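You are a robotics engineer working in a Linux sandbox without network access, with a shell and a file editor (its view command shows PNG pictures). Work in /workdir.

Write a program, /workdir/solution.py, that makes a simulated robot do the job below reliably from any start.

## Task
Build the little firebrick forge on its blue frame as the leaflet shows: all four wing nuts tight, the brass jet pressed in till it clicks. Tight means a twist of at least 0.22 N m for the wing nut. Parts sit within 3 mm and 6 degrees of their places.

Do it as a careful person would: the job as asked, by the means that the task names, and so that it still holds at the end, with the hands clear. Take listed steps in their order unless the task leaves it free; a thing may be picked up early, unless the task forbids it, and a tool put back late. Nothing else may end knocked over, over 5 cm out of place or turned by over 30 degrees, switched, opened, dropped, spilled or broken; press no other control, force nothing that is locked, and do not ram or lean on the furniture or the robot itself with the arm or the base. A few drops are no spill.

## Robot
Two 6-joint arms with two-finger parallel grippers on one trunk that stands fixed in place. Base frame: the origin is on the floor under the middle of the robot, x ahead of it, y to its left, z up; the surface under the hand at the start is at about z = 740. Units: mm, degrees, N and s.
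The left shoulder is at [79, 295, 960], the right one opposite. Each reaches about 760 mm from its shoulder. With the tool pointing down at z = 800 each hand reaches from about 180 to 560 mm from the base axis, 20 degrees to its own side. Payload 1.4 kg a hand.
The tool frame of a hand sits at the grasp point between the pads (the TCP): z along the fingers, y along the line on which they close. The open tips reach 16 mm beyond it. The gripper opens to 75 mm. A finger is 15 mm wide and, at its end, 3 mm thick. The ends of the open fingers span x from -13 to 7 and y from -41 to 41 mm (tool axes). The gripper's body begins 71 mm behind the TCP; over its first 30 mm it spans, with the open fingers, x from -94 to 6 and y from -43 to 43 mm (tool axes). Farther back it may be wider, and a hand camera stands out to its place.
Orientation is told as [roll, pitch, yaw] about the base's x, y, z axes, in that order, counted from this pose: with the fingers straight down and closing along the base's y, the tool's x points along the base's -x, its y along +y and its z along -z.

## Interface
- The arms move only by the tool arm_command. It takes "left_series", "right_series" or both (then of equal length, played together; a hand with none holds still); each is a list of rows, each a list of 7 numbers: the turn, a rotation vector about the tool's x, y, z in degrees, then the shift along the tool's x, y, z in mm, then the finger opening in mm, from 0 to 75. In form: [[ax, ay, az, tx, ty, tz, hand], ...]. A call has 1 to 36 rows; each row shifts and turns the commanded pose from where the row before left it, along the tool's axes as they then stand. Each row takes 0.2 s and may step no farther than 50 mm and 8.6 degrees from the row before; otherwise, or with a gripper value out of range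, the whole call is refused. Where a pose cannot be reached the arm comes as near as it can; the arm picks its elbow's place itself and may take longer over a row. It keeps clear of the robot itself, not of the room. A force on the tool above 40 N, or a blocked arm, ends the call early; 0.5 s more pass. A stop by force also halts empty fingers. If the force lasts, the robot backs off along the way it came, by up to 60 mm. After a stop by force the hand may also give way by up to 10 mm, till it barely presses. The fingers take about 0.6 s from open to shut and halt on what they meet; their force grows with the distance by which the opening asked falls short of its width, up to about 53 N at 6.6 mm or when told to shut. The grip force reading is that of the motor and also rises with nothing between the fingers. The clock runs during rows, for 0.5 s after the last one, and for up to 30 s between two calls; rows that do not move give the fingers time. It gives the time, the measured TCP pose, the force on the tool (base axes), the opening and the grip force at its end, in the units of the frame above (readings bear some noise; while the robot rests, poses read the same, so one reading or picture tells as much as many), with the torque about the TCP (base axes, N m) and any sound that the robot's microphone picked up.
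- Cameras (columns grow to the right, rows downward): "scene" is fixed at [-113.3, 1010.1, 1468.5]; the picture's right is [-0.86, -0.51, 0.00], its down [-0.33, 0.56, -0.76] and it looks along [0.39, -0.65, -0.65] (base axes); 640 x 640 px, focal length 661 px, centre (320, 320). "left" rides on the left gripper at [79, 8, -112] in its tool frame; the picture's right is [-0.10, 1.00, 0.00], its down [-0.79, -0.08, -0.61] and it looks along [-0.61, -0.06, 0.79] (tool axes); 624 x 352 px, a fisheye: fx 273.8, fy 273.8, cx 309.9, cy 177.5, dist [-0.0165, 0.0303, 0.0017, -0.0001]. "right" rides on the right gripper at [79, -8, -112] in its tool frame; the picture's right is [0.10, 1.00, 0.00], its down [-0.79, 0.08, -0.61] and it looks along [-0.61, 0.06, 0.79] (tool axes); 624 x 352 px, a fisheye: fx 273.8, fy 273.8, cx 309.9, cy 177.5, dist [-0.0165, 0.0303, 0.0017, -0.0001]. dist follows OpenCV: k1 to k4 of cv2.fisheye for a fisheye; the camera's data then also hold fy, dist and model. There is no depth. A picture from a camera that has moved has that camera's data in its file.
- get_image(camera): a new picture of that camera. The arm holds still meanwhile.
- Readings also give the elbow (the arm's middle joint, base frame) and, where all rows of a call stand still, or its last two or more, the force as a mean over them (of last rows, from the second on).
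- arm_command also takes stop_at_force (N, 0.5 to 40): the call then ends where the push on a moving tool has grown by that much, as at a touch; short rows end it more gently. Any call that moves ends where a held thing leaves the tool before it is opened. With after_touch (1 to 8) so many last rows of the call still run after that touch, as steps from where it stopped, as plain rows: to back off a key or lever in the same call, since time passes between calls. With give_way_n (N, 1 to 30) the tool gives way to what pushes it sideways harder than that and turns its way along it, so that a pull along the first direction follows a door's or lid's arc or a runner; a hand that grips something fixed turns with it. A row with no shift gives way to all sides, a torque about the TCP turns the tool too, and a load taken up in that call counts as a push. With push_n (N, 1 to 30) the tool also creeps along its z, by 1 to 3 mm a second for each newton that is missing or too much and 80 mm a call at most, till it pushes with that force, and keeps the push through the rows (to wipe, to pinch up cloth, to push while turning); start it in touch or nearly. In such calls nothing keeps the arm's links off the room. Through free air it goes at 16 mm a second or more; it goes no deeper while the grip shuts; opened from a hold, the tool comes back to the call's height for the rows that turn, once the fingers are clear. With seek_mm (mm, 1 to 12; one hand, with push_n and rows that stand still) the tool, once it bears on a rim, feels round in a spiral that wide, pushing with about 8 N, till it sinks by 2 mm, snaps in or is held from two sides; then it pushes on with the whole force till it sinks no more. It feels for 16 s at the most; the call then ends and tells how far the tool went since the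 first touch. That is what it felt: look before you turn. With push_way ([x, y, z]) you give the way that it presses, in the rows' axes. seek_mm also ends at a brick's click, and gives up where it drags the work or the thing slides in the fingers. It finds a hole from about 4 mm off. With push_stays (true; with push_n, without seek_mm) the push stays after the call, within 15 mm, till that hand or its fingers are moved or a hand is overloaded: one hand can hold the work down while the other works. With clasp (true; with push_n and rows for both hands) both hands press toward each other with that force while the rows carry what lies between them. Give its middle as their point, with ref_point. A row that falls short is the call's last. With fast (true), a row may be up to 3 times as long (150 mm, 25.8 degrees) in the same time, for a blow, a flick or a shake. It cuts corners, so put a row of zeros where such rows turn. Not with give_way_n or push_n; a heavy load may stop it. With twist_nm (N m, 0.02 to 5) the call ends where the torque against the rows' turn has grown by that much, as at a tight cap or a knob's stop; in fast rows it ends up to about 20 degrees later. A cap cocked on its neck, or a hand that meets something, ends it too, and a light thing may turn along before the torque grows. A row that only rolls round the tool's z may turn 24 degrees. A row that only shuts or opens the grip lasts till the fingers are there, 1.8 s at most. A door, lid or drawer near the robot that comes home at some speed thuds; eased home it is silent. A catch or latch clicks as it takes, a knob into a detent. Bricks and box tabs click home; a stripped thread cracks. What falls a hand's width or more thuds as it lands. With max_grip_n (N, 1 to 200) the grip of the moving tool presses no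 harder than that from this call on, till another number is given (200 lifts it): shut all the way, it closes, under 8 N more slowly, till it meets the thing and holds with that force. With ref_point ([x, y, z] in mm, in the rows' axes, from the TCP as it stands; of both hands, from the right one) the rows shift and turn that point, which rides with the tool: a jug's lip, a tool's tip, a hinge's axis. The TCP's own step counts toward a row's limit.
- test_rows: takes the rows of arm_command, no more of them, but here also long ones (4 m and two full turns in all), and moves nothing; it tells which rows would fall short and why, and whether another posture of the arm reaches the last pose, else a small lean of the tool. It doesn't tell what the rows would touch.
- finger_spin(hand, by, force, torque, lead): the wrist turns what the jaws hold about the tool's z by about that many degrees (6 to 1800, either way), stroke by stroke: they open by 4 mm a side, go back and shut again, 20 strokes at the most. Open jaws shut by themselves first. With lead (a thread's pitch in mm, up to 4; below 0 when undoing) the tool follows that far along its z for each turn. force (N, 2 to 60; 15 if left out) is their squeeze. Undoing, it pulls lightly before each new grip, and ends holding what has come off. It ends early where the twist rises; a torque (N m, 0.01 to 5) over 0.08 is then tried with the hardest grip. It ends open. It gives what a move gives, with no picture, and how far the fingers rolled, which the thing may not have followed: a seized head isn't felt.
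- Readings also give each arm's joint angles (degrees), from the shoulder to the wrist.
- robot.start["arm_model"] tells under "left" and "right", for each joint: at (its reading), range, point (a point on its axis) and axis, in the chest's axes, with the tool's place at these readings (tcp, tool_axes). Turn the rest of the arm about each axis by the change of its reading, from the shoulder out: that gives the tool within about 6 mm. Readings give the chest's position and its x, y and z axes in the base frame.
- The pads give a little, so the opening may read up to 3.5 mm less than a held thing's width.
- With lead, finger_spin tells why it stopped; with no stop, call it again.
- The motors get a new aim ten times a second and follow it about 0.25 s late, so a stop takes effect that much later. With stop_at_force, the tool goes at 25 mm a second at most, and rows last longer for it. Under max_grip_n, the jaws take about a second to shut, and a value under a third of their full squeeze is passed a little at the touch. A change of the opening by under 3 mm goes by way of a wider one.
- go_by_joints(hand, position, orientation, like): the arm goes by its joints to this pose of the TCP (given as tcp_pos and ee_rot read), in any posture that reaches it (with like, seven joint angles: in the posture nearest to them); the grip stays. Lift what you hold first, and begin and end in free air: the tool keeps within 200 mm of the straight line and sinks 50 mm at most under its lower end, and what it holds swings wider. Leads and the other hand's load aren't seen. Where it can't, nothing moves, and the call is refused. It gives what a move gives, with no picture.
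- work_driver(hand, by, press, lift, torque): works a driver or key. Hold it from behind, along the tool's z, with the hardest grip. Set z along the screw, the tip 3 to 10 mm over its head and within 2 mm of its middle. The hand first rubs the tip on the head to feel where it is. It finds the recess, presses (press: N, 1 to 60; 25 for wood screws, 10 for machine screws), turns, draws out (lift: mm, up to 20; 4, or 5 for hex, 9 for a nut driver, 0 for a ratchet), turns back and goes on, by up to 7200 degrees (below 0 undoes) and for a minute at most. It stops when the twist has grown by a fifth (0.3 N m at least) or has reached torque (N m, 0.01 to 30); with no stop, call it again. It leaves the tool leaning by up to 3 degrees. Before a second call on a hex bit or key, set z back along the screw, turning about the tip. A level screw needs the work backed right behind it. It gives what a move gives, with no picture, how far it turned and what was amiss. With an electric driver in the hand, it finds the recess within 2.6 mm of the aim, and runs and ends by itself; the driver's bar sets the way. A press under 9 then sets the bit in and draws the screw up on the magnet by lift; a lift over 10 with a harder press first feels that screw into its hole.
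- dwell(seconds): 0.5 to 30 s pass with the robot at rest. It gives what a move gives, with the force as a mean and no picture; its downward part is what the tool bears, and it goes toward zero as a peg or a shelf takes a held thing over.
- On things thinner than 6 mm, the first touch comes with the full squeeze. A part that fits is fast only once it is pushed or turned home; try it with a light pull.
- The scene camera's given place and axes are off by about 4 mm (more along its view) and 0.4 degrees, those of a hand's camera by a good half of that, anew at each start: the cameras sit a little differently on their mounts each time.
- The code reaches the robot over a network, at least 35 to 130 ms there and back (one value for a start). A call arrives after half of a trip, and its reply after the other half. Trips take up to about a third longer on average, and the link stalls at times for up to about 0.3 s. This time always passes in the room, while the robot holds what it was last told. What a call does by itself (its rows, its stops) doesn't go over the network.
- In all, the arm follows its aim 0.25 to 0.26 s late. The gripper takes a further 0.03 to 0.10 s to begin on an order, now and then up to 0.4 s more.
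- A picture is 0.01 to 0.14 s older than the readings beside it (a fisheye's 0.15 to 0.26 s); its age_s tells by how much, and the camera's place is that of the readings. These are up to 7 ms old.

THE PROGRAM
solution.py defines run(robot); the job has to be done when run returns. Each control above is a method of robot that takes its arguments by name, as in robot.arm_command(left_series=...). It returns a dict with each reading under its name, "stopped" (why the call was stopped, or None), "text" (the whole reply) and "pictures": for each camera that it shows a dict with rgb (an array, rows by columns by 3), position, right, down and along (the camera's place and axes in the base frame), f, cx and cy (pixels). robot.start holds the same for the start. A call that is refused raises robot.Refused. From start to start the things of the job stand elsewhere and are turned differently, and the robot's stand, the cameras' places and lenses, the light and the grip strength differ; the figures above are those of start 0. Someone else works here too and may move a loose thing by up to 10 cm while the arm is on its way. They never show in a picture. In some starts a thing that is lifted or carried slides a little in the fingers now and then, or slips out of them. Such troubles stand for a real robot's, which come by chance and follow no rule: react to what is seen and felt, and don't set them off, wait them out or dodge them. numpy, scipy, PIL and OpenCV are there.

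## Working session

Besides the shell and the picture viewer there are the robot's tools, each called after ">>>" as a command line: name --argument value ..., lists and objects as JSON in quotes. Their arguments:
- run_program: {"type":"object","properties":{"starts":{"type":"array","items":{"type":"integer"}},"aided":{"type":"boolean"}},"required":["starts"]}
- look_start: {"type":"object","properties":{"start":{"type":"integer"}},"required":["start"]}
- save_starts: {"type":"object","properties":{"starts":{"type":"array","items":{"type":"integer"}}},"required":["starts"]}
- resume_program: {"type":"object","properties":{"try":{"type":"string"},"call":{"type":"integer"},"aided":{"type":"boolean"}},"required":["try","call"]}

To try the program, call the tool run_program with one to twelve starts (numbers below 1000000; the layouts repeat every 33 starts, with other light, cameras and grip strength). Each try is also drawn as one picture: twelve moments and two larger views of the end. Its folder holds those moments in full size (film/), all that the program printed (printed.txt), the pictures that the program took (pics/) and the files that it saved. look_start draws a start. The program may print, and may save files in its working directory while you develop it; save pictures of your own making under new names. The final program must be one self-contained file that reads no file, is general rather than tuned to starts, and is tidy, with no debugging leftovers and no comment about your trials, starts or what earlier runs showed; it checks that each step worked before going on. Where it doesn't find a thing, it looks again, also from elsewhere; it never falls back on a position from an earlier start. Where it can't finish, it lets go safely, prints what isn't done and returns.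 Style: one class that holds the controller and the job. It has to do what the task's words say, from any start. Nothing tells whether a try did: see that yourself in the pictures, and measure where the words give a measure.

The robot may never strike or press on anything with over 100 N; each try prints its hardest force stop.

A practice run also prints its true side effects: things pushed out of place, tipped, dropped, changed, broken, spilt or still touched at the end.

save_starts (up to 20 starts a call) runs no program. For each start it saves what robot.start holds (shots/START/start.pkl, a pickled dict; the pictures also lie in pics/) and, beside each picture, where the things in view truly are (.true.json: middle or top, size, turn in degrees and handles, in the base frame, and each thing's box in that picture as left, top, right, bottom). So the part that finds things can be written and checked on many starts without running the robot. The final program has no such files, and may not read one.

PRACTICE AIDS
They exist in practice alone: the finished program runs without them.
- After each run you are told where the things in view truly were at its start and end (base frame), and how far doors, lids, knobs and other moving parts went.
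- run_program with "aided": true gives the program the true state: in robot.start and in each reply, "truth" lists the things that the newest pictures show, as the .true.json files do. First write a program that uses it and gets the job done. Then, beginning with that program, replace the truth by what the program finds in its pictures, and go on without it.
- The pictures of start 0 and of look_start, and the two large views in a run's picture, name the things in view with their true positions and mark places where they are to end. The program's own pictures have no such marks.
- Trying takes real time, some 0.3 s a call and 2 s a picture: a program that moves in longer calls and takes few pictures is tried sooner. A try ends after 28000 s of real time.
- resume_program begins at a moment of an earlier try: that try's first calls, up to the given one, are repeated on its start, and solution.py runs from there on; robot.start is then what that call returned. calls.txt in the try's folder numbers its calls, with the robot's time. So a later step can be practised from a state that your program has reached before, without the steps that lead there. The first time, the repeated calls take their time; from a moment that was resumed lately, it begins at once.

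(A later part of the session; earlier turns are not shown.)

```bash
cd /workdir && ls -la . src dev tmp runs && wc -l src/*.py
```

```text
.:
total 132
drwxr-xr-x  9 agent agent  4096 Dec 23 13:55 .
drwxr-xr-x 22 root  root   4096 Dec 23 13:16 ..
drwxr-xr-x  3 agent agent  4096 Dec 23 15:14 dev
drwxr-xr-x  2 agent agent  4096 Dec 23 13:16 pics
drwxr-xr-x 28 agent agent  4096 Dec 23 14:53 runs
drwxr-xr-x 35 agent agent  4096 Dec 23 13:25 shots
-rw-r--r--  1 agent agent 91558 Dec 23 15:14 solution.py
drwxr-xr-x  2 agent agent  4096 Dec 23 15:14 src
drwxr-xr-x  3 agent agent  4096 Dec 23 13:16 start0
drwxr-xr-x  2 agent agent  4096 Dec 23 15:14 tmp

dev:
total 76
drwxr-xr-x 3 agent agent 4096 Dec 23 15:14 .
drwxr-xr-x 9 agent agent 4096 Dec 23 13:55 ..
drwxr-xr-x 2 agent agent 4096 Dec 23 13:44 __pycache__
-rw-r--r-- 1 agent agent 2260 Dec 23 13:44 ex.py
-rw-r--r-- 1 agent agent 1272 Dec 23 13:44 ex2.py
-rw-r--r-- 1 agent agent 1294 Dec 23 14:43 fake.py
-rw-r--r-- 1 agent agent 2494 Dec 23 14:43 harness.py
-rw-r--r-- 1 agent agent 1760 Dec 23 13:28 kin.py
-rw-r--r-- 1 agent agent 1608 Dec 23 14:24 lib.py
-rw-r--r-- 1 agent agent  295 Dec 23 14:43 mk.py
-rw-r--r-- 1 agent agent 2782 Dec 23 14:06 pfit.py
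-rw-r--r-- 1 agent agent 3045 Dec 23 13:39 shapefit.py
-rw-r--r-- 1 agent agent 1635 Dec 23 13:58 survey_rec.py
-rw-r--r-- 1 agent agent  654 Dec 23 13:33 view.py
-rw-r--r-- 1 agent agent 5681 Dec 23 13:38 vis0.py
-rw-r--r-- 1 agent agent  261 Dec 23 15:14 x_a.py
-rw-r--r-- 1 agent agent 1501 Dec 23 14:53 x_fine.py
-rw-r--r-- 1 agent agent 1117 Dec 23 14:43 x_fric.py

runs:
total 112
drwxr-xr-x 28 agent agent 4096 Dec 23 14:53 .
drwxr-xr-x  9 agent agent 4096 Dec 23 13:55 ..
drwxr-xr-x  4 agent agent 4096 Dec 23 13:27 003_start0
drwxr-xr-x  4 agent agent 4096 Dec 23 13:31 004_start0
drwxr-xr-x  4 agent agent 4096 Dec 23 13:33 004_start11
drwxr-xr-x  4 agent agent 4096 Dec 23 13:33 004_start25
drwxr-xr-x  4 agent agent 4096 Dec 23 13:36 005_start25
drwxr-xr-x  4 agent agent 4096 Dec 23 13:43 006_start25
drwxr-xr-x  4 agent agent 4096 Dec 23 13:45 007_start25
drwxr-xr-x  4 agent agent 4096 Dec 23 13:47 008_start25
drwxr-xr-x  4 agent agent 4096 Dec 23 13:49 009_start25
drwxr-xr-x  4 agent agent 4096 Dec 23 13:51 010_start25
drwxr-xr-x  4 agent agent 4096 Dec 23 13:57 011_start0
drwxr-xr-x  4 agent agent 4096 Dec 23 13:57 011_start1
drwxr-xr-x  4 agent agent 4096 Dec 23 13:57 011_start10
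drwxr-xr-x  4 agent agent 4096 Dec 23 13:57 011_start11
drwxr-xr-x  4 agent agent 4096 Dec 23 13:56 011_start2
drwxr-xr-x  4 agent agent 4096 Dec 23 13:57 011_start21
drwxr-xr-x  4 agent agent 4096 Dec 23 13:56 011_start24
drwxr-xr-x  4 agent agent 4096 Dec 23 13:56 011_start3
drwxr-xr-x  4 agent agent 4096 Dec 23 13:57 011_start4
drwxr-xr-x  4 agent agent 4096 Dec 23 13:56 011_start6
drwxr-xr-x  4 agent agent 4096 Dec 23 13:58 012_start0
drwxr-xr-x  4 agent agent 4096 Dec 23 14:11 013_start10
drwxr-xr-x  4 agent agent 4096 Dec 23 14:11 013_start24
drwxr-xr-x  4 agent agent 4096 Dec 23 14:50 014_start13
drwxr-xr-x  4 agent agent 4096 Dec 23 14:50 014_start4
drwxr-xr-x  4 agent agent 4096 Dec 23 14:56 015_start4

src:
total 116
drwxr-xr-x 2 agent agent  4096 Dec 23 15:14 .
drwxr-xr-x 9 agent agent  4096 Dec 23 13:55 ..
-rw-r--r-- 1 agent agent  7953 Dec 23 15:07 a_geom.py
-rw-r--r-- 1 agent agent  7955 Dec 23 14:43 b_shapes.py
-rw-r--r-- 1 agent agent  8310 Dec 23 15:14 c_parts.py
-rw-r--r-- 1 agent agent 10114 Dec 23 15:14 d_pictures.py
-rw-r--r-- 1 agent agent 13063 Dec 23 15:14 e_filter.py
-rw-r--r-- 1 agent agent  9897 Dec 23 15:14 f_find.py
-rw-r--r-- 1 agent agent  9836 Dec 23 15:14 g_move.py
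-rw-r--r-- 1 agent agent  6581 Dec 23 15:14 h_plan.py
-rw-r--r-- 1 agent agent  8669 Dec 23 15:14 i_handle.py
-rw-r--r-- 1 agent agent  6425 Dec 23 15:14 j_job.py

tmp:
total 518316
drwxr-xr-x 2 agent agent     4096 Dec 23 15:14 .
drwxr-xr-x 9 agent agent     4096 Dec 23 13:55 ..
-rw-r--r-- 1 agent agent     1128 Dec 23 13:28 a.py
-rw-r--r-- 1 agent agent     4117 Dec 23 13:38 cal.py
-rw-r--r-- 1 agent agent 20359548 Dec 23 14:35 cal0.pkl
-rw-r--r-- 1 agent agent 21531500 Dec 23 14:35 cal1.pkl
-rw-r--r-- 1 agent agent 20360189 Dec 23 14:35 cal10.pkl
-rw-r--r-- 1 agent agent 23872397 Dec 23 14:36 cal11.pkl
-rw-r--r-- 1 agent agent 20359524 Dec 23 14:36 cal2.pkl
-rw-r--r-- 1 agent agent 22700433 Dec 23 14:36 cal21.pkl
-rw-r--r-- 1 agent agent 23872575 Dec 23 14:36 cal24.pkl
-rw-r--r-- 1 agent agent 59088256 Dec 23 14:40 cal25.pkl
-rw-r--r-- 1 agent agent 29695657 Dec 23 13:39 cal2_11.pkl
-rw-r--r-- 1 agent agent 50298718 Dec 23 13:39 cal2_25.pkl
-rw-r--r-- 1 agent agent 21532360 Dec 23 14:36 cal3.pkl
-rw-r--r-- 1 agent agent 22699665 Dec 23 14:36 cal4.pkl
-rw-r--r-- 1 agent agent 25040578 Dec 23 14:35 cal6.pkl
-rw-r--r-- 1 agent agent 29695623 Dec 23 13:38 cal_11.pkl
-rw-r--r-- 1 agent agent 50298684 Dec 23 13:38 cal_25.pkl
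-rw-r--r-- 1 agent agent   124721 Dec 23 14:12 cams.pkl
-rw-r--r-- 1 agent agent     1166 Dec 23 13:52 carve.py
-rw-r--r-- 1 agent agent     1094 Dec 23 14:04 col.py
-rw-r--r-- 1 agent agent    88803 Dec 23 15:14 forge.py
-rw-r--r-- 1 agent agent     2915 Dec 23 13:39 g1.py
-rw-r--r-- 1 agent agent     1279 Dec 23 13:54 geo.py
-rw-r--r-- 1 agent agent      841 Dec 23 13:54 geo2.py
-rw-r--r-- 1 agent agent     2891 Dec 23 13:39 kfit.py
-rw-r--r-- 1 agent agent      929 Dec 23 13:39 kfit2.py
-rw-r--r-- 1 agent agent 65123128 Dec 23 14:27 leaf.pkl
-rw-r--r-- 1 agent agent     9972 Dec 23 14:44 log.txt
-rw-r--r-- 1 agent agent  1723067 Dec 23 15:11 m.png
-rw-r--r-- 1 agent agent     5698 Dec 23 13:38 mask.png
-rw-r--r-- 1 agent agent      827 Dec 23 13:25 mont.py
-rw-r--r-- 1 agent agent     1218 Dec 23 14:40 o1.0.txt
-rw-r--r-- 1 agent agent     1218 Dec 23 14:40 o1.5.txt
-rw-r--r-- 1 agent agent     1019 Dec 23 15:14 o1.txt
-rw-r--r-- 1 agent agent      904 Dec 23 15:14 o2.txt
-rw-r--r-- 1 agent agent      777 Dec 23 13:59 ortho.py
-rw-r--r-- 1 agent agent     1879 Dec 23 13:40 reach.py
-rw-r--r-- 1 agent agent     1525 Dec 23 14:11 t1.py
-rw-r--r-- 1 agent agent      324 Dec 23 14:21 t10.py
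-rw-r--r-- 1 agent agent      301 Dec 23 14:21 t11.py
-rw-r--r-- 1 agent agent     1315 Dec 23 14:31 t12.py
-rw-r--r-- 1 agent agent      458 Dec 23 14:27 t13.py
-rw-r--r-- 1 agent agent     1234 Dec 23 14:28 t14.py
-rw-r--r-- 1 agent agent     1277 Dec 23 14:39 t15.py
-rw-r--r-- 1 agent agent     2505 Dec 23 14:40 t16.py
-rw-r--r-- 1 agent agent     2762 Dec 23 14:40 t16_1.0.py
-rw-r--r-- 1 agent agent     2762 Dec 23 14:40 t16_1.5.py
-rw-r--r-- 1 agent agent      792 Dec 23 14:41 t17.py
-rw-r--r-- 1 agent agent      879 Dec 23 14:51 t18.py
-rw-r--r-- 1 agent agent     1816 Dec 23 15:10 t19.py
-rw-r--r-- 1 agent agent     2027 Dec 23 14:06 t2.py
-rw-r--r-- 1 agent agent      366 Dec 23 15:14 t20.py
-rw-r--r-- 1 agent agent     1832 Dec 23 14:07 t3.py
-rw-r--r-- 1 agent agent      774 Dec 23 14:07 t4.py
-rw-r--r-- 1 agent agent     1184 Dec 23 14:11 t5.py
-rw-r--r-- 1 agent agent     1493 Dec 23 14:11 t6.py
-rw-r--r-- 1 agent agent      736 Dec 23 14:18 t7.py
-rw-r--r-- 1 agent agent      882 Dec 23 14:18 t8.py
-rw-r--r-- 1 agent agent     1158 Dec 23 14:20 t9.py
-rw-r--r-- 1 agent agent 10805245 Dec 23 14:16 tones.pkl
-rw-r--r-- 1 agent agent 11263725 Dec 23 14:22 tones2.pkl
  213 src/a_geom.py
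  164 src/b_shapes.py
  139 src/c_parts.py
  204 src/d_pictures.py
  268 src/e_filter.py
  200 src/f_find.py
  195 src/g_move.py
  109 src/h_plan.py
  167 src/i_handle.py
  121 src/j_job.py
 1780 total
```

```bash
cd /workdir && cat src/a_geom.py src/b_shapes.py src/c_parts.py
```

```text
"""Builds the firebrick forge with two soft arms and their hand cameras.

The arms' readings are off by several degrees, so one Kalman filter estimates the errors of both
arms together with the poses of all parts, by fitting the parts' edges in every picture.
Lengths are in mm and joint angles in degrees; a pose is a 4 x 4 matrix.
"""
import itertools
from types import SimpleNamespace

import cv2
import numpy as np

cv2.setNumThreads(1)

HANDS = ('left', 'right')
EX, EY, EZ = np.eye(3)
DEG = np.pi / 180
Record = type('Record', (SimpleNamespace,), dict(__eq__=object.__eq__, __hash__=object.__hash__))


# ---------------------------------------------------------------- poses

def norm(v):
    return np.sqrt((np.asarray(v) ** 2).sum(-1))


def unit(v):
    return v / (norm(v)[..., None] + 1e-12)


def wrap(angle, period=360):
    return (angle + period / 2) % period - period / 2


def shift(x=0., y=0., z=0.):
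    T = np.tile(np.eye(4), np.broadcast(x, y, z).shape + (1, 1))
    T[..., 0, 3], T[..., 1, 3], T[..., 2, 3] = x, y, z
    return T


def turn(axis, angle):
    """Turn by angle (one or many) about the axis 'x', 'y' or 'z'."""
    i = ('xyz'.index(axis) + 1) % 3
    j = (i + 1) % 3
    c, s = np.cos(np.radians(angle)), np.sin(np.radians(angle))
    T = np.tile(np.eye(4), np.shape(angle) + (1, 1))
    T[..., i, i], T[..., i, j], T[..., j, i], T[..., j, j] = c, -s, s, c
    return T


def inverse(T):
    out = np.array(T)
    out[..., :3, :3] = np.swapaxes(T[..., :3, :3], -1, -2)
    out[..., :3, 3] = -(out[..., :3, :3] @ T[..., :3, 3:])[..., 0]
    return out


def apply(T, points):
    """The points as moved by one pose, or by each of a stack of poses."""
    if T.ndim == 2:
        return points @ T[:3, :3].T + T[:3, 3]
    return points @ np.swapaxes(T[..., :3, :3], -1, -2) + T[..., None, :3, 3]


def motion(step):
    """The pose given by a shift and a rotation vector in radians."""
    T = shift(*step[:3])
    T[:3, :3] = cv2.Rodrigues(np.array(step[3:], float))[0]
    return T


def step_between(A, B):
    """Shift and rotation vector, in A's axes, that lead from pose A to pose B."""
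    D = inverse(A) @ B
    return np.r_[D[:3, 3], cv2.Rodrigues(D[:3, :3])[0].ravel()]


def skew(v):
    return np.array([[0, -v[2], v[1]], [v[2], 0, -v[0]], [-v[1], v[0], 0]])


def adjoint(T):
    """Carries a small motion from T's own axes into the axes that T is given in."""
    A = np.zeros((6, 6))
    A[:3, :3] = A[3:, 3:] = T[:3, :3]
    A[:3, 3:] = skew(T[:3, 3]) @ T[:3, :3]
    return A


def heading(T):
    return np.degrees(np.arctan2(T[1, 0] - T[0, 1], T[0, 0] + T[1, 1]))


def lean(T):
    return np.degrees(np.arccos(np.clip(T[2, 2], -1, 1)))


def line(A, B, pace=10.):
    """Poses on the straight way from A (left out) to B, at most pace apart."""
    step = step_between(A, B)
    n = int(max(norm(step[:3]), 250 * norm(step[3:])) / pace) + 1
    return np.array([A @ motion(step * k / n) for k in range(1, n + 1)])


# ---------------------------------------------------------------- the arms

DOWN = np.diag([-1., 1., -1., 1.])
SHOULDER, UPPER_ARM, FOREARM, WRIST_LINK = 20., 264., (245., 60.), 74.
WRIST_TO_TCP = shift(-44., 0, -166.3) @ DOWN
JOINT_LOW = np.array([-100., -60., 8., -88., -88., -118.])
JOINT_HIGH = np.array([100., 118., 175., 88., 88., 118.])
STIFFNESS = np.array([80., 80., 80., 40., 10., 10.]) * DEG      # N m per degree
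FRICTION = np.array([.22, .65, .33, .27, .33, .28])               # degrees that a moving joint trails


def link_poses(base, q):
    q = np.moveaxis(np.asarray(q, float), -1, 0)
    links = [shift(*base) @ turn('z', q[0])]
    for link in (shift(SHOULDER) @ turn('y', q[1]),
                 shift(z=UPPER_ARM) @ turn('y', q[2] - 90),
                 shift(FOREARM[0], 0, FOREARM[1]) @ turn('y', q[3] - 90),
                 shift(z=-WRIST_LINK) @ turn('x', q[4]),
                 turn('z', q[5])):
        links.append(links[-1] @ link)
    return links


def forward(base, q, joints=False):
    """Tool poses at the joint angles q; with joints, also a point on each axis and the axes."""
    links = link_poses(base, q)
    tool = links[-1] @ WRIST_TO_TCP
    if not joints:
        return tool
    points = np.stack([T[..., :3, 3] for T in links], -2)
    axes = np.stack([T[..., :3, k] for T, k in zip(links, (2, 1, 1, 1, 0, 2))], -2)
    return tool, points, axes


def backward(base, T):
    """Joint angles for tool poses, and by how many degrees they keep off the nearest limit."""
    W = T @ inverse(WRIST_TO_TCP)
    x, y, z = np.moveaxis(W[..., :3, 3] - base, -1, 0)
    bearing = np.degrees(np.arctan2(y, x))
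    M = turn('z', -bearing) @ W
    pitch = np.arctan2(M[..., 0, 2], M[..., 2, 2])
    out = np.hypot(x, y) - SHOULDER + WRIST_LINK * np.sin(pitch)
    up = z + WRIST_LINK * np.cos(pitch)
    forearm = np.hypot(*FOREARM)
    cos_bend = (out ** 2 + up ** 2 - UPPER_ARM ** 2 - forearm ** 2) / (2 * UPPER_ARM * forearm)
    bend = np.arccos(np.clip(cos_bend, -1, 1))
    inner = np.arctan2(forearm * np.sin(bend), UPPER_ARM + forearm * np.cos(bend))
    shoulder = np.degrees(np.arctan2(out, up) - inner)
    elbow = np.degrees(bend + np.arctan2(FOREARM[1], FOREARM[0]))
    q = np.stack([bearing, shoulder, elbow, np.degrees(pitch) + 180 - shoulder - elbow,
                  -np.degrees(np.arcsin(np.clip(M[..., 1, 2], -1, 1))),
                  np.degrees(np.arctan2(M[..., 1, 0], M[..., 1, 1]))], -1)
    spare = np.minimum(q - JOINT_LOW, JOINT_HIGH - q).min(-1)
    return q, np.minimum(spare, (np.degrees(bend) - 12) / 2)


def jacobian(base, q):
    """Motion of the tool, in its own axes, for one degree at each joint."""
    T, points, axes = forward(base, q, joints=True)
    R = T[:3, :3]
    return np.vstack([(np.cross(axes, T[:3, 3] - points) @ R).T, (axes @ R).T]) * DEG


def joint_torques(base, q, point, force):
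    """Torques in N m that a force at a point puts on the joints."""
    _, points, axes = forward(base, q, joints=True)
    return (np.cross(point - points, force) * axes).sum(1) / 1000


def own_weight_torques(base, q):
    T, points, axes = forward(base, q, joints=True)
    masses = ((1.3, points[1:3].mean(0)), (1., points[2:4].mean(0)),
              (.45, points[4] + 40 * axes[4]), (.4, points[5] + 35 * T[:3, 2]),
              (.6, points[5] + 75 * T[:3, 2]))
    torques = np.zeros(6)
    for n, (mass, centre) in enumerate(masses, 2):
        arm = centre - points[:n]
        torques[:n] += mass * 9.81e-3 * (arm[:, 0] * axes[:n, 1] - arm[:, 1] * axes[:n, 0])
    return torques


def tool_pose(base, bearing, reach, z, tilt=0., roll=0.):
    """A tool pose told from the arm's first axis; tilt leans the fingers outward."""
    return (shift(base[0], base[1], z) @ turn('z', bearing) @ shift(reach)
            @ turn('y', -tilt) @ turn('z', roll) @ DOWN)


def eased(path, pace, least=2):
    """Joint angles for each row on a way through the path, with a soft start and end."""
    poses = forward((0, 0, 0), path)
    steps = np.array([step_between(A, B) for A, B in zip(poses, poses[1:])])
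    costs = np.r_[0, np.cumsum(np.maximum(norm(steps[:, :3]) / pace,
                                          norm(steps[:, 3:]) / DEG / min(pace / 2, 8.2)) + 1e-9)]
    for rows in itertools.count(least):
        speeds = np.minimum(np.minimum(np.arange(rows), np.arange(rows)[::-1]) * .35 + .2, 1)
        if speeds.sum() > costs[-1]:
            marks = np.cumsum(speeds) / speeds.sum() * costs[-1]
            return np.array([np.interp(marks, costs, angles) for angles in np.transpose(path)]).T


def cheapest_way(costs):
    """The nodes on the cheapest way from node 0 to node 1, or None."""
    left = np.where(np.arange(len(costs)) == 1, 0, np.inf)
    for _ in range(5):
        left = np.minimum(left, (costs + left).min(1))
    way = [0]
    while way[-1] != 1 and left[0] < np.inf:
        way.append(int((costs[way[-1]] + left).argmin()))
    return way if len(way) > 1 else None


# ---------------------------------------------------------------- shapes
# A solid is a row: round or not, z from, z to, then middle x, y and half sizes x, y at both ends.

def block(x, y, z, top=None):
    """A box over the ranges x, y and z; top gives other x and y ranges for its end at z[1]."""
    ends = [[(a[0] + a[1]) / 2, (b[0] + b[1]) / 2, abs(a[1] - a[0]) / 2, abs(b[1] - b[0]) / 2]
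            for a, b in ((x, y), top or (x, y))]
    return [[0, *z, *ends[0], *ends[1]]]


def cuboid(length, width, height):
    return block((-length / 2, length / 2), (-width / 2, width / 2), (0, height))


def lathe(*profile, x=0., y=0.):
    """A turned body; the profile lists (radius, z)."""
    return [[1, z0, z1, x, y, r0, r0, x, y, r1, r1]
            for (r0, z0), (r1, z1) in zip(profile, profile[1:]) if z1 > z0]


def circle(radius, z, x=0., y=0.):
    a = np.linspace(0, 2 * np.pi, 41)
    return np.c_[x + radius * np.cos(a), y + radius * np.sin(a), np.full(len(a), z)]


def creases(solid):
    """The sharp edges of a solid, as lines through points."""
    ends = ((solid[1], *solid[3:7]), (solid[2], *solid[7:11]))
    if solid[0]:
        return [circle(r, z, x, y) for z, x, y, r, _ in ends]
    corners = ((1, 1), (-1, 1), (-1, -1), (1, -1), (1, 1))
    rims = [np.array([(x + i * a, y + j * b, z) for i, j in corners]) for z, x, y, a, b in ends]
    return rims + [np.array(pair) for pair in zip(rims[0][:4], rims[1][:4])]


def beads(path, spacing):
    """Evenly spread points on a line, each with the piece of line that it stands for."""
    out = []
    for a, b in zip(path[:-1], path[1:]):
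        n = max(int(norm(b - a) / spacing), 1)
        out.append(np.c_[a + (np.arange(n)[:, None] + .5) / n * (b - a),
                         np.tile((b - a) / n, (n, 1))])
    return np.vstack(out)


def shape(*pieces, marks=(), outline=None, spacing=1., **facts):
    """Pieces are (colour, solids); marks are further edges; outline replaces the solids' edges."""
    solids = np.array([solid for _, part in pieces for solid in part], float)
    colours = np.array([list(COLOURS).index(colour) for colour, part in pieces for _ in part])
    paths = [(colours[0], np.array(path, float)) for path in (outline or marks)]
    if not outline:
        paths += [(c, path) for c, solid in zip(colours, solids) for path in creases(solid)]
    paths = {path.tobytes(): (c, beads(path, spacing)) for c, path in paths}.values()
    edges = np.vstack([np.c_[found, np.full(len(found), c)] for c, found in paths])
    corners = [np.vstack(creases(solid)) for solid in solids]
    middles = np.array([(c.min(0) + c.max(0)) / 2 for c in corners])
    low, high = np.vstack(corners).min(0), np.vstack(corners).max(0)
    return Record(solids=solids, colours=colours, edges=edges, middles=middles, low=low, high=high,
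                  radii=np.array([norm(c - m).max() for c, m in zip(corners, middles)]),
                  centre=(low + high) / 2, radius=norm(high - low) / 2,
                  hull=thinned(np.vstack([beads(path, spacing)[:, :3] for solid in solids
                                          for path in creases(solid)]), 6 * spacing), **facts)


def thinned(points, spacing):
    """Some of the points, the outermost first, so that none is farther than spacing from them."""
    gap = norm(points - points.mean(0)) + 1e4
    chosen = []
    while gap.max() > spacing:
        chosen.append(points[gap.argmax()])
        gap = np.minimum(gap, norm(points - chosen[-1]))
    return np.array(chosen)


def section(solids, z):
    """Middle and half sizes of the solids at the heights z."""
    part = np.clip((z - solids[..., 1]) / (solids[..., 2] - solids[..., 1]), 0, 1)[..., None]
    cut = solids[..., 3:7] + part * (solids[..., 7:] - solids[..., 3:7])
    return cut[..., :2], cut[..., 2:]


def distance(solids, points):
    """Distance of the points from the nearest of the solids, below zero inside."""
    nearest = np.inf
    for solid in solids:
        middle, half = section(solid, points[..., 2])
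        off = np.abs(points[..., :2] - middle)
        if solid[0]:
            side = norm(off) - half[..., 0]
        else:
            side = norm(np.maximum(off - half, 0)) + np.minimum((off - half).max(-1), 0)
        end = np.maximum(solid[1] - points[..., 2], points[..., 2] - solid[2])
        nearest = np.minimum(nearest, np.hypot(np.maximum(side, 0), np.maximum(end, 0))
                             + np.minimum(np.maximum(side, end), 0))
    return nearest


def pierces(solids, a, b, grow):
    """Whether each stretch from a to b runs through its solid, grown by that much."""
    rise = b[:, 2] - a[:, 2] + 1e-9
    cuts = np.sort([(solids[:, 1] - grow - a[:, 2]) / rise,
                    (solids[:, 2] + grow - a[:, 2]) / rise], 0).clip(0, 1)
    ends = a + cuts[..., None] * (b - a)
    middle, half = section(solids, ends[..., 2])
    off, half = ends[..., :2] - middle, half + grow[:, None]
    over = np.concatenate([off - half, -off - half], -1)
    crossing = over[0] / (over[0] - over[1] + 1e-9)
    in_box = (~(over > 0).all(0).any(1) & (np.where(over[0] > 0, crossing, 0).max(1)
                                           < np.where(over[1] > 0, crossing, 1).min(1)))
    way, widening = off[1] - off[0], half[1, :, 0] - half[0, :, 0]
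    square = (way ** 2).sum(1) - widening ** 2
    slope = (way * off[0]).sum(1) - widening * half[0, :, 0]
    part = np.where(square > 1e-9, -slope / np.maximum(square, 1e-9), square + 2 * slope < 0)
    part = part.clip(0, 1)
    in_cone = norm(off[0] + part[:, None] * way) < half[0, :, 0] + part * widening
    return (cuts[0] < cuts[1]) & np.where(solids[:, 0] > 0, in_cone, in_box)


def hidden(points, bodies):
    """Which points lie behind any of the bodies (shape, pose, growth), seen from the origin."""
    out = np.zeros(len(points), bool)
    counts = [len(form.solids) for form, _, _ in bodies]
    poses = np.repeat([T for _, T, _ in bodies], counts, 0)
    grow = np.repeat([g for _, _, g in bodies], counts)
    solids, middles, radii = (np.concatenate([getattr(form, name) for form, _, _ in bodies])
                              for name in ('solids', 'middles', 'radii'))
    middles = apply(poses, middles[:, None])[:, 0]
    along = (unit(points) @ middles.T).clip(0, None)
    ray, k = np.nonzero(((middles ** 2).sum(1) - along ** 2 < (radii + 2 * np.abs(grow)) ** 2)
                        & (along - radii < norm(points)[:, None]))
    back = inverse(poses)[k]
    ends = apply(back, points[ray, None])[:, 0]
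    out[ray[pierces(solids[k], back[:, :3, 3], ends, grow[k])]] = True
    return out


def contours(form, eye):
    """The edges of a shape, with the outlines of its round solids as seen from the eye."""
    found = [form.edges]
    for (is_round, z0, z1, x, y, r0, *_, r1), colour in zip(form.solids, form.colours):
        if not is_round:
            continue
        cosine = (r0 + (r1 - r0) * (eye[2] - z0) / (z1 - z0)) / (norm(eye[:2] - (x, y)) + 1e-9)
        for side in (1, -1) if abs(cosine) < 1 else ():
            a = np.arctan2(eye[1] - y, eye[0] - x) + side * np.arccos(cosine)
            ends = [(x + r * np.cos(a), y + r * np.sin(a), z) for r, z in ((r0, z0), (r1, z1))]
            points = beads(np.array(ends), 1.)
            found.append(np.c_[points, np.full(len(points), colour)])
    return np.vstack(found)


def gaps(form, poses, other, pose, far):
    """Distance between a shape at each of the poses and another shape, told up to far."""
    between = inverse(pose) @ poses
    out = np.full(len(poses), far)
    near = np.flatnonzero(distance(other.solids, apply(between, form.centre[None]))[:, 0]
                          < form.radius + far)
    if len(near):
        out[near] = np.minimum(
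            distance(other.solids, apply(between[near], form.hull)).min(1),
            distance(form.solids, apply(inverse(between[near]), other.hull)).min(1))
    return np.minimum(out, far)


# ---------------------------------------------------------------- the parts

# A tone is brightness, redness and blueness: logarithms, taken against the table's wood.
# A colour is how common it is, how much it scatters, and its tones from shade to full light.
COLOURS = {
    'wood': (4, 1, [(-1, .02, 0), (0, 0, 0), (.3, -.01, 0)]),
    'pale': (1, 1, [(-.4, -.07, .06), (.1, -.09, .09), (.9, -.16, .18), (.6, -.19, .25)]),
    'orange': (1, 1.1, [(-.7, .19, -.07), (-.3, .15, 0), (.3, .07, .07), (.75, .03, .11)]),
    'blue': (1, 2, [(-1.2, -.4, .45), (-.2, -.42, .48), (.3, -.42, .48)]),
    'grey': (1, 1.1, [(-.8, -.06, .13), (-.1, -.13, .24), (.3, -.17, .29), (.9, -.19, .3)]),
    'red': (1, 3, [(-1.8, .68, 0), (0, .56, .15)]),
    'brass': (1, 2.2, [(-1, .22, -.75), (-.45, .12, -.6), (0, .05, -.42), (.7, -.06, -.35)]),
    'teak': (2, 1, [(-.6, .11, -.1), (-.1, .07, -.04), (.2, .06, -.04)]),
    'black': (1, 1.5, [(-2, 0, .1), (-1.2, .02, .08), (-.75, -.08, .2)]),
}
TABLE_Z, TABLE_DEPTH, TABLE_LENGTH = 740., 710., 1310.
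PLATE_TOP, STUD_TOP = 20., 164.
STUDS = [(x, y) for y in (55., -55.) for x in (82., -82.)]

# period: the turn after which a shape looks the same; heights: where its colour is looked for.
SHAPES = {
    'frame': shape(('blue', block((-95.2, 95.2), (-90.1, 90.1), (15.6, PLATE_TOP))
                    + block((76, 78.7), (-85.6, 85.6), (PLATE_TOP, 26.5))
                    + block((-78.7, -76), (-85.6, 85.6), (PLATE_TOP, 26.5))
                    + block((-77.5, 77.5), (84.2, 86.6), (PLATE_TOP, 38.8))),
                   ('grey', [lathe((3.7, PLATE_TOP), (3.7, STUD_TOP), x=x, y=y)[0]
                             for x, y in STUDS]),
                   spacing=2., period=360, heights=(18, 35), weight=16),
    'leaflet': shape(('pale', block((-2.6, 154), (-211, 211), (0, 266.8), ((151.1, 154), (-211, 211)))),
                     outline=[[(0, -211.3, 4.7), (151, -211.3, 266.8), (151, 211.3, 266.8),
                               (0, 211.3, 4.7), (0, -211.3, 4.7)]], spacing=4., period=360),
    'flat': shape(('pale', cuboid(150, 55, 32)),
                  spacing=1.5, period=180, heights=(10, 30), weight=1.6),
    'bored': shape(('pale', cuboid(150, 55, 32)), marks=[circle(15.3, 32)],
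                   spacing=1.5, period=180, heights=(10, 30), weight=1.5),
    'long': shape(('orange', cuboid(165, 38, 57)),
                  spacing=1.5, period=180, heights=(8, 54), weight=2.1),
    'short': shape(('orange', cuboid(70, 38, 56)),
                   spacing=1.5, period=180, heights=(8, 53), weight=.9),
    'bar': shape(('grey', cuboid(194.6, 24.7, 10)), marks=[circle(5, 10, 82), circle(5, 10, -82)],
                 spacing=1.5, period=180, heights=(7,), weight=3.6),
    'bell': shape(('red', lathe((14.8, 0), (14.8, 21), (24.9, 36), (24.9, 50.2))),
                  marks=[circle(21.9, 50.2)], period=0, heights=(10, 46), weight=.5),
    'nozzle': shape(('grey', lathe((14.6, 0), (14.6, 25.7), (20.1, 25.7), (20.1, 29.3),
                                   (14, 29.3), (14, 46.7))),
                    marks=[circle(11.2, 46.7)], period=0, heights=(10, 27, 43), weight=1.),
    'pipe': shape(('black', lathe((10.5, 0), (10.5, 85))), marks=[circle(7.7, 85)],
                  period=0, heights=(8, 42, 77), weight=1.),
    'rest': shape(('teak', cuboid(110, 49.6, 12) + lathe((9, 12), (9, 28), x=-30)
                   + lathe((9, 12), (9, 28), x=30)), period=180, heights=(10,)),
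    'jet': shape(('brass', lathe((2.7, 0), (2.7, 12.3), (7.7, 12.3), (7.7, 28.2),
                                 (3.3, 28.2), (3.3, 42.4))),
                 spacing=.7, period=0, heights=(6, 21, 38), weight=.3),
    'nut': shape(('grey', lathe((7, 0), (7, 9.2))
                  + block((6, 10), (-1.6, 1.6), (3, 16), top=((13, 18), (-1.6, 1.6)))
                  + block((-10, -6), (-1.6, 1.6), (3, 16), top=((-18, -13), (-1.6, 1.6)))),
                 marks=[circle(4.1, 9.2)], spacing=.7, period=180, heights=(7.5, 14.5), weight=.15),
}
COUNTS = {kind: {'flat': 5, 'long': 2, 'bar': 2, 'nut': 4}.get(kind, 1) for kind in SHAPES}


def place(kind, x, y, z, depth=0., gap=0.):
    """A place in the frame's axes. A part goes depth deep between guides, or onto a stud or into
    a socket; a brick is set down gap beside its place, to leave room for a finger."""
    return Record(kind=kind, pose=shift(x, y, z) @ turn('z', 90 * (kind == 'long')),
                  depth=depth, gap=gap)


PLACES = [place('flat', 0, 55.3, 20, 7), place('flat', 0, 0, 20, 7, -10),
          place('flat', 0, -55.3, 20, 7, -10),
          place('long', 56, 0, 52), place('long', -56, 0, 52), place('short', 0, 63.5, 52),
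          place('bored', 0, 0, 109), place('flat', 0, 55.3, 109, 0, 10),
          place('flat', 0, -55.3, 109, 0, -10),
          place('bar', 0, 55, 141, 23), place('bar', 0, -55, 141, 23),
          *[place('nut', x, y, 151, 13) for x, y in STUDS],
          place('nozzle', 0, 0, 115.3, 25.7), place('pipe', 0, 0, 144, 18),
          place('bell', 0, 0, 209, 20), place('jet', 0, 0, 247, 12.3)]
FORGE = shape(('blue', cuboid(200, 180, 170) + lathe((25, 170), (25, 290))), spacing=3.)

# Sections of a finger in the tool's axes: z, far x, near x, inner y, outer y.
FINGER = np.array([(-64, -94, 8, 2.8, 26), (-53, -94, 8, 2.8, 26), (-35.3, -54, 7.3, 2.8, 16.8),
                   (-12.3, -30.3, 6.8, .7, 7.7), (.7, -18, 6.5, -.1, 5.5), (16.5, -4.9, 6.2, 0, 2.9)])


def finger(side):
    cuts = FINGER * (1, 1, 1, side, side)
    solids = [block(a[1:3], a[3:], (a[0], b[0]), top=(b[1:3], b[3:]))[0]
              for a, b in zip(cuts, cuts[1:])]
    z, far, near, inner, outer = cuts[2:].T
    return shape(('black', solids), outline=[[*zip(far, inner, z), (near[-1], 0, z[-1]),
                                              *np.c_[near, outer, z][::-1]]])


FINGERS = {side: finger(side) for side in (1, -1)}
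PALM = shape(('black', block((-96, 12), (-45, 45), (-90, -62)) + lathe((30, -200), (30, -90), x=-44)),
             spacing=3.)
CAMERA_ARM = shape(('black', block((-16, 72), (-12, 12), (-127, -117))
                    + block((71, 99), (-19, 19), (-134, -106))), spacing=3.)
ARM_LINKS = [shape(('black', solids), spacing=10.) for solids in (
    lathe((45, -90), (45, 300)),
    block((-45, 280), (-40, 40), (-35, 100)),
    block((-35, 95), (-40, 40), (-110, 35)))]
CAMERA = {'left': motion([79.3, 7.6, -111.3, *np.radians([-28.44, -31.38, 91.78])]),
          'right': motion([79.3, -7.6, -111.3, *np.radians([-30.56, -27.72, 81.11])])}
TRUNK = shape(('black', block((-90, 152), (-460, 460), (825, 892)) + lathe((50, 892), (70, 1500), x=-20)
               + lathe((55, 892), (55, 1020), x=60, y=300) + lathe((55, 892), (55, 1020), x=60, y=-300)),
              spacing=30.)
SLAB = shape(('wood', block((-2e3, 2e3), (-2e3, 2e3), (-2e3, 0))), spacing=1e3)

FINGERTIP = np.array([.6, 0, 16.5])


def holds(width, rise, heights, tilts, alongs=(0,), every=180):
    """Ways to hold a part: where the fingertips are on it, and how the hand leans."""
    height, tilt, along = np.array(list(itertools.product(heights, tilts, alongs)), float).T
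    poses = (shift(along, 0, height + 5.6 * np.abs(np.sin(tilt * DEG))) @ turn('y', -tilt) @ DOWN
             @ shift(*-FINGERTIP))
    return Record(width=width, rise=rise, poses=poses, headings=turn('z', np.arange(0, 360, every)),
                  merits=-((tilt - 15) / 22) ** 2 - (along / 25) ** 2 - (height - heights[0]) / 4)


BRICK_TILTS, BRICK_SPOTS = range(-26, 65, 9), (-64, -48, -36, -24, -12, 0, 16, 32)
ROUND_TILTS = (0, 10, 20, 28, 36, 44, 52, 60, 68)
HOLDS = {
    'flat': holds(55, 30, (16, 21.5), BRICK_TILTS, BRICK_SPOTS),
    'bored': holds(55, 30, (16,), BRICK_TILTS, BRICK_SPOTS),
    'long': holds(38, 34, (35, 43), BRICK_TILTS, BRICK_SPOTS),
    'short': holds(38, 32, (36, 42), BRICK_TILTS, (-22, -11, 0, 12)),
    'bar': holds(24.7, 26, (2.2,), range(-16, 33, 8)),
    'nut': holds(14, 32, (2,), (-14, -6, 4, 14, 22, 30, 40)),
    'push': holds(0, 28, (17,), BRICK_TILTS),
    'stud': holds(8, 46, (132,), ROUND_TILTS, every=20),
    'nozzle': holds(28, 32, (32,), ROUND_TILTS, every=20),
    'pipe': holds(21, 46, (55,), ROUND_TILTS, every=20),
    'bell': holds(49.8, 34, (33,), ROUND_TILTS, every=20),
    'jet': holds(15, 44, (15.5,), ROUND_TILTS, every=20),
}
```

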